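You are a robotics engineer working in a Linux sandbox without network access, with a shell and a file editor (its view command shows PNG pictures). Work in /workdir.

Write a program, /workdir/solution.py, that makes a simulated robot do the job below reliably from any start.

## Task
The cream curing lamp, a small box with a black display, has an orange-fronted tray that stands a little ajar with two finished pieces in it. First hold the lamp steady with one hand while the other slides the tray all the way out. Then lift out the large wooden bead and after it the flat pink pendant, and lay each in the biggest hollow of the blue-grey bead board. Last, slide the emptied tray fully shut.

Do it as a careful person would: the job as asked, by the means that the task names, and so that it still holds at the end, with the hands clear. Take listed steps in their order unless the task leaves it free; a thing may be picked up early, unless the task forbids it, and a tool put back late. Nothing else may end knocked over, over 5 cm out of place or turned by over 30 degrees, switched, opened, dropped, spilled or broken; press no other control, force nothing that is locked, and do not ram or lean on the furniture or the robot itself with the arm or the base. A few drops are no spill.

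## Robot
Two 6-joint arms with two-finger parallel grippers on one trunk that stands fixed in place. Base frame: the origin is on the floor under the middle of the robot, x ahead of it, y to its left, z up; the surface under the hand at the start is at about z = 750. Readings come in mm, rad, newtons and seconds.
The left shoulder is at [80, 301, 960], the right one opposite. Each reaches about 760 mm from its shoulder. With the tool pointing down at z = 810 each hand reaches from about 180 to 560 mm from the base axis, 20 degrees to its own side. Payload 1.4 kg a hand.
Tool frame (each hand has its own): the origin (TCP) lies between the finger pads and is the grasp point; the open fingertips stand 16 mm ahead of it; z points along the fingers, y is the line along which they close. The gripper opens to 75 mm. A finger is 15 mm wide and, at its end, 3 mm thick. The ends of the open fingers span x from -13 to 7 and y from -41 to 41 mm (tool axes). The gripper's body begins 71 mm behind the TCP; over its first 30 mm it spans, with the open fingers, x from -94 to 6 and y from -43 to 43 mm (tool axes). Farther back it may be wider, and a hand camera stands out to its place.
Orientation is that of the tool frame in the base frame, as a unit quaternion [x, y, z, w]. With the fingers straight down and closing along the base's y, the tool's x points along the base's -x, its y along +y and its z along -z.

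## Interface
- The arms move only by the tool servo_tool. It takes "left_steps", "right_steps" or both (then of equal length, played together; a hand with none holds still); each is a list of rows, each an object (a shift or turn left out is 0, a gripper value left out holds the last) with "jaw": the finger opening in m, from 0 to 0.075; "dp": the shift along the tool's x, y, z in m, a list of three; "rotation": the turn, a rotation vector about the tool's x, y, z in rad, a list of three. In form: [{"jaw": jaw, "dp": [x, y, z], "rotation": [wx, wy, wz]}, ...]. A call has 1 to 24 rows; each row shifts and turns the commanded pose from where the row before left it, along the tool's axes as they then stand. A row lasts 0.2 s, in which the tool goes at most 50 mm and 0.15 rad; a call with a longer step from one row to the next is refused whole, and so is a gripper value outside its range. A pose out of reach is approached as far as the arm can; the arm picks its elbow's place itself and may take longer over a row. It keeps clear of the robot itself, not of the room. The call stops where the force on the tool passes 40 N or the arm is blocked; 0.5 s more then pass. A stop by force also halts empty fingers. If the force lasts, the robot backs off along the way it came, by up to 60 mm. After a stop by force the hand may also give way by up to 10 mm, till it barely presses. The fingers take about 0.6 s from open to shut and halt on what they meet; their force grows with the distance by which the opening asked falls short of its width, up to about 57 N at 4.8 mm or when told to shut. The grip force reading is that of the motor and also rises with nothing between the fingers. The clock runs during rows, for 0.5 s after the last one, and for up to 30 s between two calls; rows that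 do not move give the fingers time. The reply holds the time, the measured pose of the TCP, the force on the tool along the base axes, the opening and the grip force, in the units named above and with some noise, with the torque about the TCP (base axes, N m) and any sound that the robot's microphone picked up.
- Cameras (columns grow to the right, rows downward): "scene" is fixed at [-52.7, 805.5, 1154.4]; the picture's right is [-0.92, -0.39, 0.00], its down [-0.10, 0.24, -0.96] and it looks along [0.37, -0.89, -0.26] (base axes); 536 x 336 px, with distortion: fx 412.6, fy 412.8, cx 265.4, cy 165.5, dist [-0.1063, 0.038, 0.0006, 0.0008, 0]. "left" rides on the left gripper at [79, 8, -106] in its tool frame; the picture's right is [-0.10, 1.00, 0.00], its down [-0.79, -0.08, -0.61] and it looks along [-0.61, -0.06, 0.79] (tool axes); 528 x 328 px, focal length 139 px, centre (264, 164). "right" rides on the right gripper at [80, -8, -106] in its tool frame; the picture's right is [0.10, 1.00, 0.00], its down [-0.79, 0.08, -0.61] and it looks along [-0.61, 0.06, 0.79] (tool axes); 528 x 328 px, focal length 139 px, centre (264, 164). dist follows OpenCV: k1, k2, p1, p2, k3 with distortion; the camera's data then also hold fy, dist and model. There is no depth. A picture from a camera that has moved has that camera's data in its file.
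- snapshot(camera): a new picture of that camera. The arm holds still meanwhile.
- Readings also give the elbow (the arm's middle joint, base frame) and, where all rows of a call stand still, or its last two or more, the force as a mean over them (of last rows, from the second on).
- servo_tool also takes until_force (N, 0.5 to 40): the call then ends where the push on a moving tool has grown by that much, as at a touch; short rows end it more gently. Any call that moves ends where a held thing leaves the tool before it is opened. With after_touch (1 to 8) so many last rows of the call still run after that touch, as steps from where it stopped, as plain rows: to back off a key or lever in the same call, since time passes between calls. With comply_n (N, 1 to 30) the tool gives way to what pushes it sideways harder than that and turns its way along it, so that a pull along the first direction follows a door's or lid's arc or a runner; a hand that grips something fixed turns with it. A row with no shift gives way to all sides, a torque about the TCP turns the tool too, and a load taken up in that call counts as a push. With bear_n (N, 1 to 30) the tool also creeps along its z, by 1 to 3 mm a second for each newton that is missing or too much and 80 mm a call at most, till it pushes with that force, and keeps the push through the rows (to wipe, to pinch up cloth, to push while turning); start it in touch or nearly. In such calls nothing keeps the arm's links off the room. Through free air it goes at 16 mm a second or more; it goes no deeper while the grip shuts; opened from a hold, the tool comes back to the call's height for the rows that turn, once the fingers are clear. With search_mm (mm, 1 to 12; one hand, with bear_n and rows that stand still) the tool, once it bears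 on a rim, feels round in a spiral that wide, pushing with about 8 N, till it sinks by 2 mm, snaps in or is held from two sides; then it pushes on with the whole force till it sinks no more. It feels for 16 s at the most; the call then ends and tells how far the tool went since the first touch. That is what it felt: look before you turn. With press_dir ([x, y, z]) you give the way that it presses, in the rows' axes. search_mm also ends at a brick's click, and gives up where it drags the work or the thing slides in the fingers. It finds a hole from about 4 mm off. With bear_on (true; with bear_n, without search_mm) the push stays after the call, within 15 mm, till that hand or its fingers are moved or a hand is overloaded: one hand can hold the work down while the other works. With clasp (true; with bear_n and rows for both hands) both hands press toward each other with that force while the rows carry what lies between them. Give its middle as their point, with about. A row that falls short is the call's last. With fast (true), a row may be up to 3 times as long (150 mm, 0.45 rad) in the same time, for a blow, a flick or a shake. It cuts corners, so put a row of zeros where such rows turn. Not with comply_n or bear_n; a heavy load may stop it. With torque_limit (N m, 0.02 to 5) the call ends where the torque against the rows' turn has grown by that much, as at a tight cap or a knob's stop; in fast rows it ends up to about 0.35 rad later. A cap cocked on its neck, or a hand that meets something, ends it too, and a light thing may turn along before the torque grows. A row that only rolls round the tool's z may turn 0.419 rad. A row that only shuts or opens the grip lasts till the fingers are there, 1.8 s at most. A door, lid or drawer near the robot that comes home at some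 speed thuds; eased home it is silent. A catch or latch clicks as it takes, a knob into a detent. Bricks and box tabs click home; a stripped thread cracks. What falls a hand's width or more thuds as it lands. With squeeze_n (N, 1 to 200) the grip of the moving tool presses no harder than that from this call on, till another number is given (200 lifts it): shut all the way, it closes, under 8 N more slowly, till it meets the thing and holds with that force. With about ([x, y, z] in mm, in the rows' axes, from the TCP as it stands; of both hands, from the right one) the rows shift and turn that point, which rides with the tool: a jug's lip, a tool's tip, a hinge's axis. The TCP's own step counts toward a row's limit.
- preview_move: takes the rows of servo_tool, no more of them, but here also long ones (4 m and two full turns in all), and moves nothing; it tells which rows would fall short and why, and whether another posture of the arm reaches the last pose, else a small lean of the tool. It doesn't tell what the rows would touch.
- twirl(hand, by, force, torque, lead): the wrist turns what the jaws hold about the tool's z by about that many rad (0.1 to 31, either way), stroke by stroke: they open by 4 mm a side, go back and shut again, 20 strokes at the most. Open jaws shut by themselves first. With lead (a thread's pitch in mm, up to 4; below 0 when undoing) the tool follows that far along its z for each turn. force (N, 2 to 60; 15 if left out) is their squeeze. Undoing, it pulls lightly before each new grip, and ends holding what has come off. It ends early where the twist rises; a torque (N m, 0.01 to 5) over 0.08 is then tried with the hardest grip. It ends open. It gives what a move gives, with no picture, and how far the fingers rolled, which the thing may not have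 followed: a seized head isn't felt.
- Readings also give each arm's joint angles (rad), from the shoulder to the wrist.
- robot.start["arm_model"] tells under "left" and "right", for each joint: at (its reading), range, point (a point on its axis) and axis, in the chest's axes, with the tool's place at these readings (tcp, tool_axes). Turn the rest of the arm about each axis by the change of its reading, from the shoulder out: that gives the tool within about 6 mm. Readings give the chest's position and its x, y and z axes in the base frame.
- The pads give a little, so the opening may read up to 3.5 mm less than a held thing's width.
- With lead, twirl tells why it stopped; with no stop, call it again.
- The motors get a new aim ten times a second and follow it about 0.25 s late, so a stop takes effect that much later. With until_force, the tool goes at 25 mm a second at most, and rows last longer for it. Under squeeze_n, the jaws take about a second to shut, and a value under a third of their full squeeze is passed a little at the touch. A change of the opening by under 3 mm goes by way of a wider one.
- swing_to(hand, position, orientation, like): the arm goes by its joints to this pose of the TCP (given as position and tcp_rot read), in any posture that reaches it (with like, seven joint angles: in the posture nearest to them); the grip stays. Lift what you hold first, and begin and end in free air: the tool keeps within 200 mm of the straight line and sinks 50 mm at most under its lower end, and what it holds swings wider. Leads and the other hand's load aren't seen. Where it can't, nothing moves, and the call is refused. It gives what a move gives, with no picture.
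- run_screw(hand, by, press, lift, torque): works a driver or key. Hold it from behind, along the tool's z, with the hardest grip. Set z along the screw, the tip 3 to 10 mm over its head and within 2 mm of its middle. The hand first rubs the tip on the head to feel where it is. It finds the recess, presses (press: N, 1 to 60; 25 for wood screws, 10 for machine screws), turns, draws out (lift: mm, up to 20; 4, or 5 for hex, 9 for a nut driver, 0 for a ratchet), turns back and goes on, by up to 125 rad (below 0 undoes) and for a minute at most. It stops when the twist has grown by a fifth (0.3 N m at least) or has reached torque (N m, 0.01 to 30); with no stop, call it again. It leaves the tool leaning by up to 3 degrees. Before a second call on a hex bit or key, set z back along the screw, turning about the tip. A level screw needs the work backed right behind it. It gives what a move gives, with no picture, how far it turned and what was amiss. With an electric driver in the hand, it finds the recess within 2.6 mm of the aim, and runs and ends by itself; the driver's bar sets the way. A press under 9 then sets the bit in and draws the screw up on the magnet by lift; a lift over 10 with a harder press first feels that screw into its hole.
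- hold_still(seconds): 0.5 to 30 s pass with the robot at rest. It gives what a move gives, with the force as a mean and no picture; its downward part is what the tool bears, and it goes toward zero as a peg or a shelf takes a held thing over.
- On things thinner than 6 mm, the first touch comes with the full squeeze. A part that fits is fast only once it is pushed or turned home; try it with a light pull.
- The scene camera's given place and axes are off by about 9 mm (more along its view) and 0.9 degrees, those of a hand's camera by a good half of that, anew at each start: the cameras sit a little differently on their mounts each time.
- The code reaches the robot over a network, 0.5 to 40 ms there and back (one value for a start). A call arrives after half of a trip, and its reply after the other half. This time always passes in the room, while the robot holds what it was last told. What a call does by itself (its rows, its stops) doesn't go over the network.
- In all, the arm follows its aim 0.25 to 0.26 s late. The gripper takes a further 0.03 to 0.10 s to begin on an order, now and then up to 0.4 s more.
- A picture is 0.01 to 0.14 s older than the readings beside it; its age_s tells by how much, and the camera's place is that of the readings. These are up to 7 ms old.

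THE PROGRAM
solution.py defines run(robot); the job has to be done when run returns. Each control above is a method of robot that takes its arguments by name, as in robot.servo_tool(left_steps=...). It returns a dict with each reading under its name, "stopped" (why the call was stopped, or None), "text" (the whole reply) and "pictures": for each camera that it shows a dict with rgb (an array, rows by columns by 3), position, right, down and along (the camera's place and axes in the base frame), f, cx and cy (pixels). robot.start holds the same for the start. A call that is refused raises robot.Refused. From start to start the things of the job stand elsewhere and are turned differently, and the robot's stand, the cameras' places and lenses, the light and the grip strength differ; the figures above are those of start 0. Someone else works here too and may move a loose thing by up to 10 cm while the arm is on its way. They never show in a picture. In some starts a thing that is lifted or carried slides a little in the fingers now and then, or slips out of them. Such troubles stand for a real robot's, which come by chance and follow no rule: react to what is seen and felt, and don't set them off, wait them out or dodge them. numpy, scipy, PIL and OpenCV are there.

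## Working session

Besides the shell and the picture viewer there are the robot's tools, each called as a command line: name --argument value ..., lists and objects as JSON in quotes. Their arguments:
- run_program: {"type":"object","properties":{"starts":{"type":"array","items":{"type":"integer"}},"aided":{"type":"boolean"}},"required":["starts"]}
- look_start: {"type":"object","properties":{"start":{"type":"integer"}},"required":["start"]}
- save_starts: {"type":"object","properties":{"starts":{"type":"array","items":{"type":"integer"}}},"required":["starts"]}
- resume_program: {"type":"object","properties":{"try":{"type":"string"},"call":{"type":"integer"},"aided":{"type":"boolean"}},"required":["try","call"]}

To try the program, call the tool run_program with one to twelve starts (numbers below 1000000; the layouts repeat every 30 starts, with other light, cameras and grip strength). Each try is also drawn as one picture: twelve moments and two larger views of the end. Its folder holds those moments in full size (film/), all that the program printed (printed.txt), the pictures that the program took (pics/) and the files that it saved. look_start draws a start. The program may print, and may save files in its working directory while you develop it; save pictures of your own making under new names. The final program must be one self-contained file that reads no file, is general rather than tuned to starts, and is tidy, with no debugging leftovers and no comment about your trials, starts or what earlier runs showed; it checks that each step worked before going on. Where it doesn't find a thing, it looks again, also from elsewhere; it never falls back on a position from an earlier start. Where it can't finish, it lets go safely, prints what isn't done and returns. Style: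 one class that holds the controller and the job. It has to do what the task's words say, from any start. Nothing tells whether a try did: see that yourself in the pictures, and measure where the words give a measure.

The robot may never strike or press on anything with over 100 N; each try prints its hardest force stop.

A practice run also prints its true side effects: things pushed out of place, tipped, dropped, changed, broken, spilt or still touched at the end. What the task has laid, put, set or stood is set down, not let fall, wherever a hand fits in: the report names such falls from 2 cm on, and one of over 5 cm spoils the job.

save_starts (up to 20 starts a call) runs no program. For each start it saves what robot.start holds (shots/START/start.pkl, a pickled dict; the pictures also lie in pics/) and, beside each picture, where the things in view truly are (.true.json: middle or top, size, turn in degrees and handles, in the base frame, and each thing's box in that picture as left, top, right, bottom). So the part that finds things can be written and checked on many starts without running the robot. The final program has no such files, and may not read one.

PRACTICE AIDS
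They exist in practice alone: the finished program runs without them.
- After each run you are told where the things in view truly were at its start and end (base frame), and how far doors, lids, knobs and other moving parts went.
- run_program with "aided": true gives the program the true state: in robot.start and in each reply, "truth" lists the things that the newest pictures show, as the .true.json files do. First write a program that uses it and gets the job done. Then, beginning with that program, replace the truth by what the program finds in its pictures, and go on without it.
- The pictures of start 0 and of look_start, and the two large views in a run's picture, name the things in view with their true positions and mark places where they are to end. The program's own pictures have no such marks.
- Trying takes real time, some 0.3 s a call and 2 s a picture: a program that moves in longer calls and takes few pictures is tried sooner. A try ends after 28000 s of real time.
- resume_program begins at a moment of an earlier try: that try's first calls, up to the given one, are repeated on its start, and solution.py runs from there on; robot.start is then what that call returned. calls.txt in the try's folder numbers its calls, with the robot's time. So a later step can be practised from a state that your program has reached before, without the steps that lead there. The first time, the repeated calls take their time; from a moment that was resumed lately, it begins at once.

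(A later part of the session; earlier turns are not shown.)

```bash
cd /workdir && cat src/a_head.py src/b_geom.py
```

```text
"""Open the curing lamp's tray, lay its bead and pendant in the bead board, and shut it again.

Known outlines (fingers, lamp, board) are fitted to the pictures.  A Kalman filter turns these
fits into the places of the lamp and the board and into the errors of joints and camera mounts.
Hand poses come from a random search over reach and clearance.  Units are mm and rad.
"""
from types import SimpleNamespace

import cv2
import numpy as np
from scipy.ndimage import gaussian_filter1d, map_coordinates
from scipy.spatial.transform import Rotation

DEG = np.pi / 180
TABLE = 750.0
HANDS = ("left", "right")
OTHER = {"left": "right", "right": "left"}
JOINTS = [0, 1, 3, 4, 5, 6]

# The beam that carries the arms, and the post that it sits on.
BEAM = np.array([[-90.0, -440.0, 788.0], [152.0, 440.0, 854.0]])
POST = np.array([[-45.0, -40.0, 0.0], [45.0, 40.0, 1600.0]])

# Lamp frame: on the table under the lamp's middle; the tray slides out along -y.
LAMP_TOP = 79.0
DISPLAY_FRAME = (-50.35, 6.39, -43.34, -16.54)
DISPLAY = (-46.37, 2.33, -39.27, -20.73)
LAMP_MARKS = [(-22.0, -30.0, LAMP_TOP + 1), (40.0, -30.0, LAMP_TOP + 1), (0.0, 40.0, LAMP_TOP + 1)]
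START_KEY = (40.0, -30.0, 9.16)
SCREWS = [(x, y, 3.9) for x in (-63.05, 63.05) for y in (-48.0, 48.0)]
LAMP_BODY = np.array([[-75.0, -60.0, 0.0], [75.0, 60.0, LAMP_TOP]])
PANEL = np.array([[-64.2, -64.16, 11.8], [64.2, -60.84, 57.1]])
KNOB = np.array([[-8.0, -85.0, 26.0], [8.0, -64.0, 42.0]])
PAN = np.array([[-57.0, -61.0, 11.0], [57.0, 45.0, 20.0]])
TRAY_FLOOR = 14.0
TRAY_STROKE = 95.0

# Board frame: on the table under the board's middle; the hollows lie toward +y.
BOARD_TOP = 15.0
BOARD = (-135.0, 135.0, -93.5, 93.5)
BIG_HOLLOW = (-58.5, 58.5, -1.4, 77.9)
SMALL_HOLLOWS = [(*x, *y) for x in ((-119.5, -63.0), (63.0, 119.5)) for y in ((-1.0, 40.1), (44.7, 86.0))]
GROOVES = (-122.0, 122.0, -74.2, -21.3)
HOLLOW_FLOOR = 4.0
BIG_FLOOR = (-54.5, 54.5, 13.8, 75.8)
TOPS = {"lamp": LAMP_TOP, "board": BOARD_TOP}

# Width; height and radius of the coloured part; how far above its rest the fingertips aim to grip it.
PIECES = {"bead": SimpleNamespace(width=19.0, middle=7.0, radius=9.2, lift=3.5),
          "pendant": SimpleNamespace(width=27.0, middle=4.0, radius=11.7, lift=0.5)}

# Height of the fingertips on the way from place to place: above the lamp and the jars.
TRANSIT = TABLE + 108.0
# Where a hand camera sees best, past its fingers: the angle downward from its axis.
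SIGHT = -0.47
HOOK_JAW = 40.0
SQUEEZE = 12.0
LEANS = np.linspace(-0.1, 0.6, 8)
# A plan that costs more than this is out of reach or too tight.
COST_LIMIT = 12.0

# Slices of the filter's state.
STATE = {"left joints": slice(0, 6), "right joints": slice(6, 12), "left": slice(12, 18),
         "right": slice(18, 24), "scene": slice(24, 30), "lamp": slice(30, 36), "board": slice(36, 42)}


# ---------------------------------------------------------------- geometry

def pose(x=0.0, y=0.0, z=0.0, yaw=0.0, pitch=0.0, roll=0.0):
    """4x4 poses from numbers or arrays."""
    v = np.stack(np.broadcast_arrays(x, y, z, yaw, pitch, roll), -1).astype(float)
    frames = np.zeros(v.shape[:-1] + (4, 4))
    turns = Rotation.from_euler("ZYX", v[..., 3:].reshape(-1, 3)).as_matrix()
    frames[..., :3, :3] = turns.reshape(v.shape[:-1] + (3, 3))
    frames[..., :3, 3] = v[..., :3]
    frames[..., 3, 3] = 1.0
    return frames


def from_axes(axes, origin):
    frame = pose(*origin)
    frame[:3, :3] = Rotation.from_matrix(np.transpose(axes)).as_matrix()
    return frame


def from_twist(twist):
    return from_axes(Rotation.from_rotvec(twist[3:6]).as_matrix().T, twist[:3])


def twist_between(a, b):
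    """Shift and rotation vector that lead from pose a to pose b, in a's axes."""
    step = np.linalg.solve(a, b)
    return np.r_[step[:3, 3], Rotation.from_matrix(step[:3, :3]).as_rotvec()]


def carry(frame, points):
    """Points given in a frame (or in a stack of frames), expressed in its parent."""
    points = np.asarray(points, float)
    origin = frame[..., :3, 3]
    return points @ np.swapaxes(frame[..., :3, :3], -1, -2) + (origin[..., None, :] if points.ndim > 1 else origin)


def local(frame, points):
    return (np.asarray(points, float) - frame[:3, 3]) @ frame[:3, :3]


def wrap(angle):
    return (angle + np.pi) % (2 * np.pi) - np.pi


def within(area, x, y, grow=0.0):
    return (x > area[0] - grow) & (x < area[1] + grow) & (y > area[2] - grow) & (y < area[3] + grow)


def block(area, bottom, top):
    return np.array([[area[0], area[2], bottom], [area[1], area[3], top]])


def resting(on, thing, x, y, z):
    """A place for a piece: what it lies on, and where in that thing's frame."""
    return SimpleNamespace(on=on, thing=thing, at=np.array([x, y, z], float), loop=None, room=None)


def slid(box, travel):
    return box - [0.0, travel, 0.0]


def box_distance(points, box, rounding=0.0):
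    """Signed distance of points from a box with rounded edges."""
    out = np.abs(points - box.mean(0)) - ((box[1] - box[0]) / 2 - rounding)
    return np.linalg.norm(np.maximum(out, 0), axis=-1) + np.minimum(out.max(-1), 0) - rounding


def behind_box(points, eye, box):
    """Whether the box stands between each point and the eye."""
    ray = eye - points + 1e-9
    a, b = (box[0] - points) / ray, (box[1] - points) / ray
    enter, leave = np.minimum(a, b).max(-1), np.maximum(a, b).min(-1)
    return (enter < leave) & (leave > 0.01) & (enter < 1)


# ---------------------------------------------------------------- arms

def arm_model(start, hand):
    model = start["arm_model"][hand]
    chest = from_axes(start["chest axes"], start["chest position"])
    points = carry(chest, np.array(model["point"])[JOINTS])
    axes = np.array(model["axis"])[JOINTS] @ chest[:3, :3].T
    axes /= np.linalg.norm(axes, axis=1, keepdims=True)
    screws = np.zeros((6, 4, 4))
    screws[:, :3, :3] = np.cross(np.eye(3), axes[:, None])
    screws[:, :3, 3] = np.cross(points, axes)
    return SimpleNamespace(at=np.array(model["at"])[JOINTS], limits=np.array(model["range"])[JOINTS].T,
                           points=points, axes=axes, screws=screws, base=points[0, :2],
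                           tool=chest @ from_axes(model["tool_axes"], model["tcp"]))


def forward(arm, q):
    """Tool pose, joint points and joint axes at the angles q (..., 6)."""
    frame = np.broadcast_to(np.eye(4), q.shape[:-1] + (4, 4))
    points, axes = [], []
    for i, screw in enumerate(arm.screws):
        points.append(carry(frame, arm.points[i]))
        axes.append(frame[..., :3, :3] @ arm.axes[i])
        angle = (q[..., i] - arm.at[i])[..., None, None]
        frame = frame @ (np.eye(4) + np.sin(angle) * screw + (1 - np.cos(angle)) * (screw @ screw))
    return frame @ arm.tool, np.stack(points, -2), np.stack(axes, -2)


def inverse(arm, goal, q=None, margin=0.0):
    """Joint angles for tool poses (..., 4, 4), and how far they miss."""
    if q is None:
        wrist = carry(goal, WRIST)[..., :2] - arm.base
        azimuth = np.arctan2(wrist[..., 1], wrist[..., 0])
        roll = wrap(azimuth - np.arctan2(-goal[..., 1, 0], -goal[..., 0, 0]))
        q = np.zeros(azimuth.shape + (6,)) + [0.0, 0.6, 1.3, 1.1, np.pi / 2, 0.0]
        q[..., 0], q[..., 5] = azimuth * arm.axes[0, 2], roll * arm.axes[0, 2]
    for _ in range(14):
        q = np.clip(q, arm.limits[0] + margin, arm.limits[1] - margin)
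        tool, points, axes = forward(arm, q)
        turn = np.cross(tool[..., :3, :3], goal[..., :3, :3], axis=-2).sum(-1) / 2
        error = np.concatenate([goal[..., :3, 3] - tool[..., :3, 3], 200 * turn], -1)
        rows = np.concatenate([np.cross(axes, tool[..., None, :3, 3] - points), 200 * axes], -1)
        step = np.linalg.solve(rows @ np.swapaxes(rows, -1, -2) + 60 * np.eye(6), rows @ error[..., None])[..., 0]
        reached, q = q, q + step / np.maximum(1, np.abs(step).max(-1, keepdims=True) / 0.4)
    return reached, np.linalg.norm(error, axis=-1)


def joint_lags(arm, q):
    """By how much the joints trail their command: by friction, either way, and by the arm's weight."""
    reach = np.linalg.norm(forward(arm, q)[0][:2, 3] - arm.base)
    drag = np.array([0.2, 0.15 + reach / 900, 0.05 + reach / 1600, 0.2, 0.25, 0.25])
    sag = np.array([0.0, 0.0, -reach / 2500, 0.0, 0.0, 0.0])
    return drag * DEG, sag * DEG


def joint_errors(arm, q):
    """Covariance of errors of the joints that turn the tool by some degrees, yet shift it by millimetres only."""
    tool, points, axes = forward(arm, q)
    shifts = np.cross(axes, tool[:3, 3] - points) / 7.0
    return np.linalg.inv(shifts @ shifts.T + np.eye(6) / (2 * DEG) ** 2)


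def eased(steps):
    """Shares of a way of so many steps that set off and arrive slowly."""
    return (1 - np.cos(np.linspace(0, np.pi, int(1.3 * steps) + 2)[1:])) / 2


# Tool frame: the wrist centre, and the middle of the rounded fingertips.
WRIST = (-44.0, 0.0, -166.0)
TIP = (1.5, 0.0, 11.0)
TIP_RADIUS = 5.0
# Sections of a finger: z, x of its sloping edge, thickness.
FINGER = np.array([[16, -1, 2.5], [12, -4.2, 3], [4, -11.6, 4.2], [-6, -20.2, 5.8], [-16, -29.3, 8],
                   [-26, -39, 12], [-40, -60, 18], [-50, -90, 23], [-68, -90, 30]])
# Spheres (x, y, z, radius) that cover the gripper's body, the wrist and the camera.
HAND_SPHERES = np.array([[x, y, -73, 24] for x in (-72, -44, -16) for y in (-32, 0, 32)]
                        + [[-44, 0, -115, 35], [-44, 0, -150, 35], [10, 0, -133, 14], [35, 0, -133, 14],
                           [58, 0, -133, 14], [82, 0, -122, 27]], float)


def finger_points(jaw, count=16):
    """Points along the four long edges of both fingers, shaped (2, n, 3)."""
    z = 16 - 84 * np.linspace(0, 1, count) ** 1.7
    slope, thick = (np.interp(-z, -FINGER[:, 0], FINGER[:, i]) for i in (1, 2))
    flat = np.interp(z, [12, 16], [7, 4])
    finger = np.vstack([np.c_[x, jaw / 2 + y, z] for x in (flat, slope) for y in (0 * z, thick)])
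    return np.stack([finger, finger * [1, -1, 1]])


def arm_spheres(arm, q):
    """Centres and radii of spheres that cover an arm but for its fingertips."""
    tool, points, axes = forward(arm, q)
    shoulder, elbow, pitch = (points[..., i, :] for i in (1, 2, 3))
    links = [a + t * (b - a) for a, b in ((shoulder, elbow), (elbow, pitch)) for t in (0.25, 0.5, 0.75, 1.0)]
    motors = [carry(tool, WRIST) + reach * axes[..., 4, :] for reach in (0.0, 50.0)]
    centres = np.concatenate([carry(tool, HAND_SPHERES[:, :3]), np.stack(links + motors, -2)], -2)
    return centres, np.r_[HAND_SPHERES[:, 3], [40, 40, 40, 52, 42, 42, 42, 48], 42, 44]


def tool_pose(x, y, z, yaw, lean=0.0, tilt=0.0, point=TIP):
    """The tool with a point of it at x, y, z: fingers down, camera looking toward yaw, leaning that way."""
    return pose(x, y, z, yaw, -lean, tilt) @ np.diag([-1.0, 1, -1, 1]) @ pose(*(-np.array(point)))


def raised(goal, height=TRANSIT):
    """The tool straight above a pose, with its fingertips at that height."""
    return pose(z=height - carry(goal, TIP)[..., 2]) @ goal


def slant(goal):
    return np.arccos(np.clip(-goal[..., 2, 2], -1, 1))


def crowding(gap, wanted):
    """Cost of a clearance: none from the wanted gap on, too much at touch."""
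    return 1.5 * COST_LIMIT * (np.maximum(wanted - gap, 0) / wanted) ** 2


def sphere_gap(a, b):
    """Least distance between two sets of spheres (centres, radii)."""
    squares = (a[0] ** 2).sum(-1)[..., None] + (b[0] ** 2).sum(-1) - 2 * a[0] @ b[0].T
    return (np.sqrt(np.maximum(squares, 0)) - a[1][:, None] - b[1]).min((-1, -2))
```

```bash
cd /workdir && cat src/c_vision.py
```

```text
# ---------------------------------------------------------------- pictures

def camera_pose(picture):
    return from_axes([picture[key] for key in ("right", "down", "along")], picture["position"])


def project(picture, points):
    """Pixel indices (column, row) of points given in the camera's axes."""
    xy = points[..., :2] / np.maximum(points[..., 2:], 1.0)
    if picture.get("dist") is not None:
        k1, k2, p1, p2, k3 = picture["dist"]
        x, y = np.moveaxis(xy, -1, 0)
        r2 = np.minimum(x * x + y * y, 1.5)
        tangential = np.stack([2 * p1 * x * y + p2 * (r2 + 2 * x * x), p1 * (r2 + 2 * y * y) + 2 * p2 * x * y], -1)
        xy = xy * (1 + r2 * (k1 + r2 * (k2 + r2 * k3)))[..., None] + tangential
    return xy * [picture["f"], picture.get("fy", picture["f"])] + [picture["cx"] - 0.5, picture["cy"] - 0.5]


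def sample(image, pixels):
    """The image at the given pixels, 0 outside it."""
    pixels = np.clip(pixels, -9, 9999).astype(np.float32)
    return cv2.remap(image, pixels[..., 0], pixels[..., 1], cv2.INTER_LINEAR)


def channels(rgb):
    """Images that rise toward the inside of the things that are looked for."""
    rgb = rgb.astype(np.float32)
    grey = rgb.mean(2)
    low, white, high = np.percentile(grey, [75, 85, 92])
    tint = np.log((cv2.GaussianBlur(rgb, (0, 0), 0.7) + 4) / (np.median(rgb[(grey >= low) & (grey <= high)], 0) + 4))
    red, yellow, light = tint[..., 0] - tint[..., 1], tint[..., 1] - tint[..., 2], tint.mean(2)
    slate = ((red + 0.14) ** 2 + (red + yellow + 0.22) ** 2) / 0.16 ** 2 + ((light + 0.7) / 0.65) ** 4
    lit = np.clip((light + 2.0) / 0.6, 0, 1) * np.clip((0.65 - red) / 0.2, 0, 1)
    images = {"dark": -grey / white, "black": -0.4 * np.log(grey / white + 0.03), "slate": np.exp(-slate),
              "orange": 0.5 * (rgb[..., 0] - rgb[..., 1]) / (rgb[..., 0] + rgb[..., 1] + 0.3 * white),
              "bead": lit * np.clip(np.minimum(red + yellow, 3 * np.minimum(red, yellow)), -0.1, 0.7),
              "pendant": lit * np.clip(np.minimum(red - yellow, 2 * red), -0.1, 0.5),
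              "tint": np.dstack([red, yellow, light])}
    return {name: image.astype(np.float32) for name, image in images.items()}


def plan_view(view, plane, radius, cell, image):
    """A picture laid flat on the z = 0 plane of a frame (given in the camera's axes): values, and where valid."""
    steps = np.arange(-(radius // cell), radius // cell + 1) * cell
    grid = np.dstack([*np.meshgrid(steps, steps), np.zeros((len(steps),) * 2)])
    points = carry(plane, grid)
    pixels = project(view.picture, points)
    return sample(image, pixels), (sample(view.free, pixels) > 0.9) & (points[..., 2] > 20), grid


# An outline is an array of rows: point, direction along the edge, direction toward the inside.

def segment(a, b, inward, count):
    a, b = np.array(a, float), np.array(b, float)
    points = np.linspace(a, b, 2 * count + 1)[1::2]
    return np.hstack([points, np.tile(np.r_[(b - a) / np.linalg.norm(b - a), inward], (count, 1))])


def rectangle(x0, x1, y0, y1, z, corner, spacing):
    along_x, along_y = (round((length - 2 * corner) / spacing) for length in (x1 - x0, y1 - y0))
    return np.vstack([segment((x0 + corner, y, z), (x1 - corner, y, z), (0, side, 0), along_x)
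                      for y, side in ((y0, 1), (y1, -1))]
                     + [segment((x, y0 + corner, z), (x, y1 - corner, z), (side, 0, 0), along_y)
                        for x, side in ((x0, 1), (x1, -1))])


def circle(x, y, radius, z, count):
    angles = np.arange(count) * 2 * np.pi / count
    cos, sin, zero = np.cos(angles), np.sin(angles), 0 * angles
    return np.c_[x + radius * cos, y + radius * sin, z + zero, -sin, cos, zero, -cos, -sin, zero]


def silhouette(box, eye, corner, spacing):
    """The long edges of a box that bound it as seen from the eye."""
    edges = []
    facing = np.array([eye < box[0], eye > box[1]])
    for a in np.flatnonzero(box[1] - box[0] > 20):
        b, c = (a + 1) % 3, (a + 2) % 3
        for i, j in np.ndindex(2, 2):
            if facing[i, b] != facing[j, c]:
                ends = box + [[corner], [-corner]]
                ends[:, b], ends[:, c] = box[i, b], box[j, c]
                inward = box.mean(0) - ends.mean(0)
                edges.append(segment(*ends, inward / np.linalg.norm(inward), round(np.ptp(ends[:, a]) / spacing)))
    return np.vstack(edges)


def finger_outline(jaw):
    z = np.array([14, 5, -5, -15, -25, -35, -45.0])
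    outer = np.c_[7 + 0 * z, jaw / 2 + np.array([1.82, 3.95, 5.63, 7.51, 11.69, 15.89, 20.11]), z]
    inner = np.array([[-4.21, 0.14, 12], [-11.57, 0.08, 4], [-20.21, 0.28, -6], [-29.32, 0.97, -16],
                      [-39.03, 1.69, -26]]) + [0, jaw / 2, 0]
    finger = np.vstack([segment(a, b, (0, side, 0), 3)
                        for line, side in ((outer, -1), (inner, 1)) for a, b in zip(line, line[1:])]
                       + [segment((7, jaw / 2 + 0.7, 11.78), (7, jaw / 2 + 1.7, 11.78), (0, 0, -1), 2)])
    return [("dark", np.vstack([finger, finger * np.tile([1, -1, 1], 3)]), 1.0)]


def lamp_outline(eye, fine):
    """Marks on the lamp's top, as (channel, outline, weight)."""
    marks = [("dark" if fine else "black", rectangle(*DISPLAY, LAMP_TOP - 0.25, 2, 3.7), 0.7),
             ("dark", circle(*START_KEY, LAMP_TOP + 1, 16), 1.0),
             ("dark", np.vstack([circle(*screw, LAMP_TOP - 0.3, 8) for screw in SCREWS]), 0.5)]
    return marks + [("dark", rectangle(*DISPLAY_FRAME, LAMP_TOP, 3, 4.2), 1.0)] * fine


def panel_outline(eye, travel):
    edges = silhouette(slid(PANEL, travel), eye, 2, 7)
    hidden = behind_box(edges[:, :3], eye, LAMP_BODY + [[2], [-2]]) | behind_box(edges[:, :3], eye, slid(PAN, travel))
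    return edges[~hidden]


def board_outline(eye, fine):
    rims = [rectangle(*hollow, BOARD_TOP, 6, 9) for hollow in [BIG_HOLLOW, *SMALL_HOLLOWS]]
    rims.append(rectangle(-60, 70, *GROOVES[2:], BOARD_TOP, 0, 11)[:24])
    return [("black", silhouette(block(BOARD, 0, BOARD_TOP), eye, 16, 9), 0.5), ("black", np.vstack(rims), 0.5)]


def edge_profiles(view, frame, channel, outline, offsets):
    """Pixels of an outline, their inward normals, and the channel's slope at offsets along these."""
    pixels, along, inward = (project(view.picture, carry(frame, outline[:, :3] + 0.1 * direction))
                             for direction in (0, outline[:, 3:6], outline[:, 6:9]))
    along = (along - pixels) / (np.linalg.norm(along - pixels, axis=1, keepdims=True) + 1e-12)
    normals = along[:, ::-1] * [-1, 1]
    normals *= np.sign((normals * (inward - pixels)).sum(1, keepdims=True))
    lines = pixels[:, None] + offsets[:, None] * normals[:, None]
    values = np.mean([map_coordinates(view.channels[channel], (lines + k * along[:, None]).T[::-1], order=1,
                                      mode="nearest").T for k in (-0.8, 0.0, 0.8)], 0)
    return pixels, normals, 2 * gaussian_filter1d(values, 1.0, axis=1, order=1)


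def in_view(view, frame, points):
    points = carry(frame, points)
    return (sample(view.free, project(view.picture, points)[None])[0] > 0.9) & (points[:, 2] > 20)


def find_edges(view, frame, channel, outline, reach):
    """The strongest edge within reach of each outline point: its pixel, normal and contrast."""
    offsets = np.arange(-reach - 1.5, reach + 1.51, 0.5)
    pixels, normals, slope = edge_profiles(view, frame, channel, outline, offsets)
    peak = (slope >= np.roll(slope, 1, 1)) & (slope >= np.roll(slope, -1, 1)) & (np.abs(offsets) <= reach)
    score = np.where(peak, slope * np.exp(-0.5 * (offsets / reach) ** 2), 0)
    best = score.argmax(1).clip(1, len(offsets) - 2)
    a, b, c = (slope[np.arange(len(outline)), best + k] for k in (-1, 0, 1))
    shift = offsets[best] + 0.5 * np.clip(0.5 * (a - c) / np.minimum(a - 2 * b + c, -1e-9), -1, 1)
    return pixels + shift[:, None] * normals, normals, np.where(score.max(1) > 0.012, b, 0)


def fit_outline(view, frame, outlines, reaches, spread, travel=None, masked=True):
    """Refine a thing's pose in the camera's axes (and the tray's travel) till its outlines lie on edges."""
    first, prior = frame, np.diag(1 / np.r_[[spread[0]] * 3, [spread[1]] * 3, 10.0] ** 2)
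    for reach in reaches:
        eye = local(frame, (0, 0, 0))
        groups = outlines(eye, reach <= 2)
        sliding = panel_outline(eye, travel) if travel is not None else np.zeros((0, 9))
        groups = groups + [("orange", sliding, 1.0)] * bool(len(sliding))
        found = [find_edges(view, frame, channel, outline, reach) for channel, outline, _ in groups]
        targets, normals, contrast = (np.concatenate(part) for part in zip(*found))
        points = np.vstack([outline[:, :3] for _, outline, _ in groups])
        trust = np.concatenate([np.full(len(outline), weight) for _, outline, weight in groups])
        trust *= in_view(view, frame, points) if masked else 1.0
        slides = np.arange(len(points)) >= len(points) - len(sliding)
        for _ in range(4):
            seen = carry(frame, points)
            miss = ((targets - project(view.picture, seen)) * normals).sum(1)
            depth = np.maximum(seen[:, 2:], 1.0)
            pull = np.c_[normals, -(normals * seen[:, :2] / depth).sum(1)] * view.picture["f"] / depth @ frame[:3, :3]
            rows = np.c_[pull, np.cross(points, pull), -pull[:, 1] * slides]
            weights = trust * np.minimum(contrast / 0.06, 1) / (1 + (miss / (0.35 * reach)) ** 2) / 0.6 ** 2
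            information = rows.T @ (rows * weights[:, None]) + prior
            step = np.linalg.solve(information, rows.T @ (weights * miss) + prior @ np.r_[twist_between(frame, first), 0])
            frame = frame @ from_twist(step)
            if travel is not None:
                travel += step[6]
                points[slides, 1] -= step[6]
    good = trust * ((contrast > 0.02) & (np.abs(miss) < 0.6))
    covariance = np.linalg.inv(information)
    tray_seen = good[slides].sum() >= max(10, 0.5 * trust[slides].sum()) and covariance[6, 6] < 2.0 ** 2
    return SimpleNamespace(frame=frame, covariance=covariance[:6, :6], travel=travel if tray_seen else None,
                           support=good[~slides].sum(), expected=trust[~slides].sum(),
                           quality=good[~slides].sum() / max(trust[~slides].sum(), 1))


def rough_travel(view, frame):
    """The tray's travel at which the orange front fits the picture best."""
    eye, scores = local(frame, (0, 0, 0)), []
    travels = np.arange(-3, TRAY_STROKE + 5, 1.5)
    for travel in travels:
        outline = panel_outline(eye, travel)
        slope = edge_profiles(view, frame, "orange", outline, np.arange(-2, 2.1, 0.5))[2] if len(outline) else None
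        scores.append(0 if slope is None else (slope[:, 2:7].max(1) * in_view(view, frame, outline[:, :3])).sum())
    return travels[np.argmax(scores)]


def pattern(thing, x, y):
    """How dark the top of the lamp or board is at x, y, and how much each place counts."""
    if thing == "lamp":
        dark = 0.5 * within(DISPLAY_FRAME, x, y) + 0.5 * within(DISPLAY, x, y)
        key = np.hypot(x - START_KEY[0], y - START_KEY[1]) < START_KEY[2]
        return dark + 0.8 * key, within((-68, 68, -54, 50), x, y)
    dark = within(BOARD, x, y) + 0.2 * sum(within(part, x, y) for part in [BIG_HOLLOW, GROOVES, *SMALL_HOLLOWS])
    return dark, within(BOARD, x, y, 20)


def likeness(view, frame, thing):
    """Correlation of a thing's top with its pattern; for the lamp, the lesser of display and key."""
    top, x, y = (LAMP_TOP, 66, 52) if thing == "lamp" else (BOARD_TOP, 129, 90)
    image, valid, grid = plan_view(view, frame @ pose(z=top), x, 1.5, view.channels["dark" if thing == "lamp" else "black"])
    dark = pattern(thing, grid[..., 0], grid[..., 1])[0].astype(np.float32)
    valid &= np.abs(grid[..., 1]) < y
    if thing == "board" and valid.any():
        valid &= np.abs(image - np.median(image[valid])) < 0.22

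    def blur(values, sigma):
        return cv2.GaussianBlur(values * valid, (0, 0), sigma) / (cv2.GaussianBlur(np.float32(valid), (0, 0), sigma) + 1e-6)

    a, b = (blur(values, 1.2) - blur(values, 12 if thing == "lamp" else 5) for values in (image, dark))
    scores = []
    for part in (grid[..., 0] < 18, grid[..., 0] > 18) if thing == "lamp" else (np.abs(grid[..., 1]) < y,):
        use = part & valid
        shown = use[part & (dark > 0)].mean() > 0.4
        scores.append((a * b)[use].sum() / np.sqrt((a * a)[use].sum() * (b * b)[use].sum() + 1e-9) if shown else 0.0)
    return min(scores)


def match_pattern(view, plane, thing, radius, count):
    """The best few poses (x, y, yaw in the plane) of a thing's pattern, by masked correlation."""
    cell, half, channel = (3.5, 91, "dark") if thing == "lamp" else (6.0, 192, "slate")
    image, valid, grid = plan_view(view, plane, radius + half, cell, view.channels[channel])
    valid = valid.astype(np.float32)
    image = cv2.GaussianBlur(image * valid, (0, 0), 0.8) / (cv2.GaussianBlur(valid, (0, 0), 0.8) + 1e-6) + 0.6 * (thing == "lamp")
    n = round(half / cell)
    x, y = np.meshgrid(*[np.arange(-n, n + 1) * cell] * 2)
    yaws, scores = np.arange(0, 360, 6) * DEG, []
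    for yaw in yaws:
        dark, weight = (part.astype(np.float32) for part in
                        pattern(thing, x * np.cos(yaw) + y * np.sin(yaw), y * np.cos(yaw) - x * np.sin(yaw)))
        dark = cv2.GaussianBlur(dark, (0, 0), 0.9)
        dark -= (dark * weight).sum() / weight.sum()
        size, a, aa, b, bb, ab = (cv2.matchTemplate(valid * image ** i, weight * dark ** j, cv2.TM_CCORR)
                                  for i, j in ((0, 0), (1, 0), (2, 0), (0, 1), (0, 2), (1, 1)))
        size = np.maximum(size, 1)
        spread = (np.maximum(aa - a * a / size, 0) + 0.004 * size) * (weight * dark ** 2).sum()
        scores.append((ab - a * b / size) / np.sqrt(spread) * (np.maximum(bb, 1e-6) / (weight * dark ** 2).sum()) ** -0.25)
    scores, grid, found = np.array(scores), grid[n:-n, n:-n], []
    for _ in range(count):
        k, i, j = np.unravel_index(scores.argmax(), scores.shape)
        if scores[k, i, j] < 0.45:
            break
        found.append(pose(*grid[i, j], yaws[k]))
        near = np.linalg.norm(grid - grid[i, j], axis=-1) < 40
        scores[(np.abs(wrap(yaws - yaws[k])) < 0.6)[:, None, None] & near] = 0
    return found


def colour_spots(view, plane, name, radius):
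    """Places in a plane where a piece's colour stands out from the surroundings, the clearest first."""
    cell, width = 2.0, PIECES[name].width
    image, valid, grid = plan_view(view, plane, radius, cell, view.channels[name])
    inner, outer = (cv2.GaussianBlur(image * valid, (0, 0), share * width / cell) for share in (0.25, 0.7))
    score = (inner - outer) * valid
    peaks = (score > 0.04) & (score == cv2.dilate(score, np.ones((7, 7))))
    return grid[peaks][np.argsort(-score[peaks])]


def measure_piece(view, plane, name):
    """The middle (in the camera's axes) of the piece near a plane's origin; None if something else is there."""
    size = PIECES[name].radius
    if name == "bead":
        # A bead looks alike from all sides: face the plane toward the camera.
        sight = plane[:3, 3] / np.linalg.norm(plane[:3, 3])
        across = np.cross([0, 1, 0], sight) / np.hypot(sight[0], sight[2])
        plane = from_axes([across, np.cross(sight, across), sight], plane[:3, 3])
    spokes, radii = circle(0, 0, 1, 0, 32)[:, :3], np.arange(0, 1.9, 0.04)
    x, y = spokes[:, :2].T
    # The outline's terms: shift, radius, and the oval look of a tilted piece.
    rows, stiffness = np.c_[x, y, 1 + 0 * x, x * x - y * y, 2 * x * y], np.diag([0, 0, 0, 1, 1]) * (99 if name == "bead" else 0.6)
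    for _ in range(4):
        pixels = project(view.picture, carry(plane, size * radii[:, None] * spokes[:, None]))
        values, valid = sample(view.channels[name], pixels), sample(view.free, pixels) > 0.9
        drop = -gaussian_filter1d(values, 2.0, axis=1, order=1) / 0.04 * np.exp(-0.5 * ((radii - 1) / 0.45) ** 2)
        edges, strength = radii[drop.argmax(1)], drop.max(1) * valid[:, radii < 1.15].all(1)
        fit = np.array([0, 0, np.median(edges), 0, 0])
        for spread in (0.5, 0.3, 0.15, 0.1):
            weights = np.clip(strength, 1e-6, 0.6) / (1 + ((edges - rows @ fit) / spread) ** 2) ** 2
            fit = np.linalg.solve(rows.T @ (rows * weights[:, None]) + stiffness, rows.T @ (weights * edges))
        plane = plane @ pose(*np.clip(size * fit[:2], -size, size))
    oval = np.hypot(*fit[3:])
    inner, outer = radii < max(0.7 - oval, 0.3), radii > 1.45
    inside, outside = np.median(values[:, inner]), np.median(values[:, outer])
    on_outline = np.mean((np.abs(edges - rows @ fit) < 0.16) & (strength > 0.2))
    tint = sample(view.channels["tint"], pixels)
    (red, _, light), shading = np.median(tint[:, inner], (0, 1)), tint[:, inner, 2].std()
    view.shapes = getattr(view, 'shapes', []) + [(name, inside, outside, fit[2], on_outline, oval, red, shading)]  #DEV
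    shape = 0.9 < fit[2] + oval < 1.4 and oval < 0.4 and on_outline > 0.72
    colour = inside > 0.15 and inside - outside > 0.11 and red < 0.35 and np.mean(tint[:, outer, 0] < 0.09) > 0.55
    # Wood is reddish, shaded and rather dark; resin is even.
    surface = red + min(shading, 0.2) / 2 - light / 8 > 0.195 if name == "bead" else shading < 0.12
    return plane[:3, 3] if shape and colour and surface else None


def loop_heading(view, plane):
    """Where in its plane the golden loop stands out from the pendant at the origin."""
    angles = np.arange(0, 360, 10) * DEG
    rings = np.array([np.c_[radius * np.cos(angles), radius * np.sin(angles), 0 * angles] for radius in (16.5, 18, 19.5)])
    gold = sample(view.channels["tint"][..., 1].copy(), project(view.picture, carry(plane, rings))).mean(0)
    return angles[(gaussian_filter1d(gold, 0.8, mode="wrap") - gaussian_filter1d(gold, 3, mode="wrap")).argmax()]


def bare_table(view, plane, radius, cell, spared):
    """How far each cell of a grid on the table is from anything but plain table and a spared disc in its middle."""
    tint, valid, grid = plan_view(view, plane, radius, cell, view.channels["tint"])
    light = tint[..., 2].copy()
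    edges = np.abs(cv2.GaussianBlur(light, (0, 0), 2 / cell) - cv2.GaussianBlur(light, (0, 0), 6 / cell))
    bare = valid & (edges < 0.045) & (light > -0.6) & (np.abs(tint[..., :2]).max(2) < 0.1)
    bare |= np.linalg.norm(grid, axis=-1) < spared
    return cell * cv2.distanceTransform(np.pad(np.uint8(bare), 1), cv2.DIST_L2, 5)[1:-1, 1:-1]
```

```bash
cd /workdir && cat src/d_est.py
```

```text
class TrayJob:
    """The two-arm controller and the job."""

    def __init__(self, robot):
        self.robot = robot
        self.readings = {}  #DEV
        self.joints, self.jaws = {}, {}
        self.read(robot.start)
        self.arms = {hand: arm_model(robot.start, hand) for hand in HANDS}
        self.rng = np.random.default_rng(0)
        self.state = np.zeros(42)
        self.covariance = np.zeros((42, 42))
        self.mounts = {}
        for camera, picture in robot.start["pictures"].items():
            spread = np.r_[6, 6, 10, [0.8 * DEG] * 3] if camera == "scene" else np.r_[4, 4, 7, [0.4 * DEG] * 3]
            self.covariance[STATE[camera], STATE[camera]] = np.diag(spread ** 2)
            self.mounts[camera] = camera_pose(picture)
        for hand, arm in self.arms.items():
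            self.mounts[hand] = np.linalg.solve(forward(arm, self.joints[hand])[0], self.mounts[hand])
            self.covariance[STATE[hand + " joints"], STATE[hand + " joints"]] = joint_errors(arm, self.joints[hand])
        self.found = set()
        self.travel = 0.0
        self.first_pictures = robot.start["pictures"]
        self.hints = {"lamp": [], "board": []}
        self.command = dict.fromkeys(HANDS)
        self.sides = {hand: np.zeros(6) for hand in HANDS}
        self.margin = 18.0
        self.jams = 0
        self.pieces = {}
        self.laid = set()
        self.held = None

    # ------------------------------------------------------------ readings

    def call(self, name, **arguments):
        reply = getattr(self.robot, name)(**arguments)
        self.read(reply)
        return reply

    def read(self, reply):
        self.readings.update(reply)  #DEV
        for hand in HANDS:
            if hand + "_joint angles" in reply:
                self.joints[hand] = np.array(reply[hand + "_joint angles"])[JOINTS]
                self.jaws[hand] = reply[hand + "_gripper_width"]

    def offsets(self, hand):
        return self.state[STATE[hand + " joints"]]

    def angles(self, hand):
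        """The true joint angles, as far as they are known."""
        return self.joints[hand] + self.offsets(hand)

    def tool(self, hand):
        return forward(self.arms[hand], self.angles(hand))[0]

    def frame(self, thing):
        return pose(z=TABLE) if thing == "table" else pose(*self.state[STATE[thing]])

    # ------------------------------------------------------------ seeing

    def eye(self, view, state=None):
        """The pose of the camera that took a view."""
        state = self.state if state is None else state
        mount = self.mounts[view.camera] @ pose(*state[STATE[view.camera]])
        if view.camera == "scene":
            return mount
        return forward(self.arms[view.camera], view.joints + state[STATE[view.camera + " joints"]])[0] @ mount

    def snapshot(self, camera):
        picture = self.call("snapshot", camera=camera)["pictures"][camera]
        if camera in HANDS:
            # The arm may have crept on since its last readings; the picture tells where to.
            tool = camera_pose(picture) @ np.linalg.inv(self.mounts[camera])
            self.joints[camera] = inverse(self.arms[camera], tool, self.joints[camera])[0]
        return self.make_view(camera, picture)

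    def make_view(self, camera, picture):
        """Prepare a picture: calibrate on the open fingers in it, and mask what the arms hide."""
        view = SimpleNamespace(camera=camera, picture=picture, channels=channels(picture["rgb"]),
                               joints=self.joints.get(camera))
        if camera in HANDS and self.jaws[camera] > 70:
            self.see_fingers(view)
        eye = self.eye(view)
        free = np.pad(np.ones(np.array(picture["rgb"].shape[:2]) - 6, np.float32), 3)
        rows, columns = np.indices(free.shape)
        rays = np.dstack([columns - picture["cx"], rows - picture["cy"], 0 * rows + picture["f"]])
        free[behind_box(carry(eye, 20 * rays), eye[:3, 3], BEAM + [[-10], [10]])] = 0.0
        for hand, arm in self.arms.items():
            for finger in finger_points(self.jaws[hand]):
                points = local(eye, carry(self.tool(hand), finger))
                if points[:, 2].min() > 15:
                    hull = cv2.convexHull(project(picture, points).round().astype(np.int32))
                    cv2.fillConvexPoly(free, hull, 0.0)
                    cv2.polylines(free, [hull], True, 0.0, 4 if hand == camera else 10)
            centres, radii = arm_spheres(arm, self.angles(hand))
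            for centre, radius in zip(local(eye, centres), radii):
                if centre[2] > max(1.3 * radius, 0.4 * np.linalg.norm(centre)):
                    middle = project(picture, centre).round().astype(int).tolist()
                    cv2.circle(free, middle, round(radius * picture["f"] / centre[2]), 0.0, -1)
        view.free = free
        return view

    def see_fingers(self, view):
        """Correct a hand camera's mount by where the open fingers show."""
        def predict(state):
            return np.linalg.inv(self.mounts[view.camera] @ pose(*state[STATE[view.camera]]))

        frame, outline = predict(self.state), finger_outline(self.jaws[view.camera])
        if view.camera not in self.found:
            shifts = np.mgrid[-15:16:1.5, -15:16:1.5, -24:25:3].reshape(3, -1).T
            normals = edge_profiles(view, frame, "dark", outline[0][1], np.zeros(1))[1]
            pixels = project(view.picture, carry(frame, outline[0][1][:, :3]) + shifts[:, None])
            dark = cv2.GaussianBlur(np.maximum(view.channels["dark"], -0.65), (0, 0), 1)
            contrast = (sample(dark, pixels + 1.5 * normals) - sample(dark, pixels - 1.5 * normals)).mean(1)
            frame = pose(*shifts[contrast.argmax()]) @ frame
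        fit = fit_outline(view, frame, lambda eye, fine: outline, (3, 2, 1.5, 1), (8, 1.5 * DEG), masked=False)
        if fit.quality > 0.65:
            self.fuse(view, predict, fit)
            self.found.add(view.camera)

    def innovation(self, view, predict, fit, state):
        """How far the state's prediction lies from a fit, the derivative of that, and its noise."""
        residual = twist_between(fit.frame, predict(state))
        rows = np.array([twist_between(fit.frame, predict(state + step)) - residual for step in 1e-4 * np.eye(42)]).T / 1e-4
        wobble = rows[:, STATE[view.camera]] * np.r_[0.5, 0.5, 0.004 * np.linalg.norm(fit.frame[:3, 3]), [0.15 * DEG] * 3]
        return residual, rows, fit.covariance + wobble @ wobble.T

    def fuse(self, view, predict, fit):
        """One update of the iterated Kalman filter."""
        state = self.state
        for _ in range(3):
            residual, rows, noise = self.innovation(view, predict, fit, state)
            gain = self.covariance @ rows.T @ np.linalg.inv(rows @ self.covariance @ rows.T + noise)
            state = self.state - gain @ (residual + rows @ (self.state - state))
        keep = np.eye(42) - gain @ rows
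        self.state, self.covariance = state, keep @ self.covariance @ keep.T + gain @ noise @ gain.T

    def fit_thing(self, view, thing, frame):
        """Fit the lamp or the board from a first guess of its pose in the camera's axes."""
        spread = (12, 2.5 * DEG)
        if thing == "lamp":
            fit = fit_outline(view, frame, lamp_outline, (5, 3, 2, 1.5), spread)
            if fit.quality > 0.4:
                fit = fit_outline(view, fit.frame, lamp_outline, (2, 1.5, 1), spread, rough_travel(view, fit.frame))
        else:
            fit = fit_outline(view, frame, board_outline, (7, 5, 4, 3, 2, 1.5, 1), spread)
        fit.likeness = likeness(view, fit.frame, thing)
        quality, support, alike = (0.55, 40, 0.75) if thing == "lamp" else (0.7, 60, 0.35)
        eye = local(fit.frame @ pose(z=TOPS[thing]), (0, 0, 0))
        fit.grazing = eye[2] < 0.3 * np.linalg.norm(eye)
        fit.sure = fit.quality > quality and fit.support > support and fit.likeness > alike and not fit.grazing
        return fit

    def observe(self, view, thing, search=True):
        """Look for the lamp or the board in a view, first where it was; the fit, or None."""
        def predict(state):
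            return np.linalg.solve(self.eye(view, state), pose(*state[part]))

        def surprise(fit):
            residual, rows, noise = self.innovation(view, predict, fit, self.state)
            return residual @ np.linalg.solve(rows @ self.covariance @ rows.T + noise, residual)

        part, known, fit = STATE[thing], thing in self.found, None
        drift = np.diag(np.r_[0.3, 0.3, 0.1, 0.1 * DEG, 0.03 * DEG, 0.03 * DEG] ** 2)
        self.fits = []  #DEV
        if known:
            self.covariance[part, part] += drift
            fit = self.fit_thing(view, thing, predict(self.state))
            self.fits = [fit]  #DEV
            fit.d2 = surprise(fit)  #DEV
            if not (fit.sure or fit.quality > 0.7 and fit.support > 22 and not fit.grazing) or surprise(fit) > 25:
                # The play of the joints may have turned the camera by some degrees.
                turns = pose(pitch=[0.07, -0.07, 0, 0], roll=[0, 0, 0.07, -0.07]) if fit.expected > 35 else []
                fits = [fit] + [self.fit_thing(view, thing, turn @ predict(self.state)) for turn in turns]
                fit = max((fit for fit in fits if fit.sure or fit.quality > 0.8 and fit.support > 35 and not fit.grazing),
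                          key=lambda fit: fit.support, default=None)
                if fit: fit.d2 = surprise(fit); self.fits.append(fit)  #DEV
        if fit is None and search:
            top = TOPS[thing]
            centre, radius = (self.state[part][:2], 140.0) if known else ((430.0, 0.0), 480.0)
            plane = np.linalg.solve(self.eye(view), pose(*centre, TABLE + top))
            fits = [self.fit_thing(view, thing, plane @ match @ pose(z=-top))
                    for match in match_pattern(view, plane, thing, radius, 4)]
            self.fits += fits  #DEV
            for f in fits: f.d2 = surprise(f) if known else 0  #DEV
            self.hints[thing] += [(fit.support * fit.likeness, carry(self.eye(view), fit.frame[:3, 3])) for fit in fits]
            fit = max((fit for fit in fits if fit.sure), key=lambda fit: fit.support * fit.likeness, default=None)
        self.note(view, thing, fit)  #DEV
        if fit is None:
            return None
        if known and surprise(fit) > 25:
            # Allow for that play, and for a nudge of the thing; what is still a surprise has been moved.
            self.covariance[part, part] += 100 * drift
            if view.camera in HANDS:
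                joints = STATE[view.camera + " joints"]
                self.covariance[joints, joints] += 0.2 * joint_errors(self.arms[view.camera], view.joints)
        if not known or surprise(fit) > 25:
            seen = self.eye(view) @ fit.frame
            self.state[part] = *seen[:2, 3], TABLE, np.arctan2(seen[1, 0], seen[0, 0]), 0, 0
            self.covariance[part, :] = self.covariance[:, part] = 0
            lift, tilt = (1.5, 1.5 * DEG) if thing == "lamp" else (0.5, 0.2 * DEG)
            self.covariance[part, part] = np.diag(np.r_[60, 60, lift, 0.3, tilt, tilt] ** 2)
        self.fuse(view, predict, fit)
        self.found.add(thing)
        self.hints[thing].clear()
        if fit.travel is not None:
            self.travel = fit.travel
        return fit

    def resting_place(self, eye, point, name):
        """Where a piece lies that is seen from the eye toward a point: on the lamp, the tray, the board or the table."""
        levels = [("lamp top", "lamp", LAMP_TOP, [(-66, 66, -51, 51)]),
                  ("tray", "lamp", TRAY_FLOOR, [(PAN[0, 0], PAN[1, 0], PAN[0, 1] - self.travel, PAN[0, 1])]),
                  ("big hollow", "board", HOLLOW_FLOOR, [BIG_HOLLOW]), ("small hollow", "board", HOLLOW_FLOOR, SMALL_HOLLOWS),
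                  ("board top", "board", BOARD_TOP - 3 * (name == "bead"), [BOARD]), ("table", "table", 0.0, None)]
        for on, thing, height, areas in levels:
            a, b = local(self.frame(thing), [eye, point])
            x, y, _ = a + (b - a) * (height + PIECES[name].middle - a[2]) / (b[2] - a[2])
            if areas is None or any(within(area, x, y) for area in areas):
                return resting(on, thing, x, y, height)

    def where(self, place):
        return carry(self.frame(place.thing), place.at)

    def veiled(self, view, name, place):
        """Whether the orange front, which lends its colour to all behind it, covers some of a piece at that place."""
        disc = self.where(place) + circle(0, 0, 0.6 * PIECES[name].radius, PIECES[name].middle, 8)[:, :3]
        lamp = self.frame("lamp")
        return behind_box(local(lamp, disc), local(lamp, self.eye(view)[:3, 3]), slid(PANEL, self.travel) + [[-1], [1]]).any()

    def table_room(self, view, middle, radius, spared=0.0):
        """A function for how far points lie, seen from above, from the clutter that a view shows round a spot."""
        room = bare_table(view, np.linalg.solve(self.eye(view), pose(*middle)), radius, 2.5, spared)
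        return lambda points: map_coordinates(room, np.moveaxis((points - middle + radius)[..., 1::-1] / 2.5, -1, 0), order=1)

    def see_piece(self, view, name, near, radius):
        """The place of the piece that a view shows closest to a point, or None."""
        eye, places = self.eye(view), []
        plane = pose(*near) @ pose(z=PIECES[name].middle)

        def plane_at(place):
            return np.linalg.solve(eye, self.frame(place.thing) @ pose(*place.at) @ pose(z=PIECES[name].middle))

        for spot in colour_spots(view, np.linalg.solve(eye, plane), name, radius)[:40]:
            middle = measure_piece(view, plane_at(self.resting_place(eye[:3, 3], carry(plane, spot), name)), name)
            if middle is not None:
                place = self.resting_place(eye[:3, 3], carry(eye, middle), name)
                places += [place] * (not self.veiled(view, name, place))
        place = min(places, key=lambda place: np.linalg.norm(self.where(place) - near), default=None)
        if place and name == "pendant":
            place.loop = loop_heading(view, plane_at(place) @ pose(z=-2))
        self.note3(view, name, place, places, near, radius)  #DEV
        return place

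    def note(self, view, thing, fit): pass  #DEV
    def note3(self, *a): pass  #DEV
```

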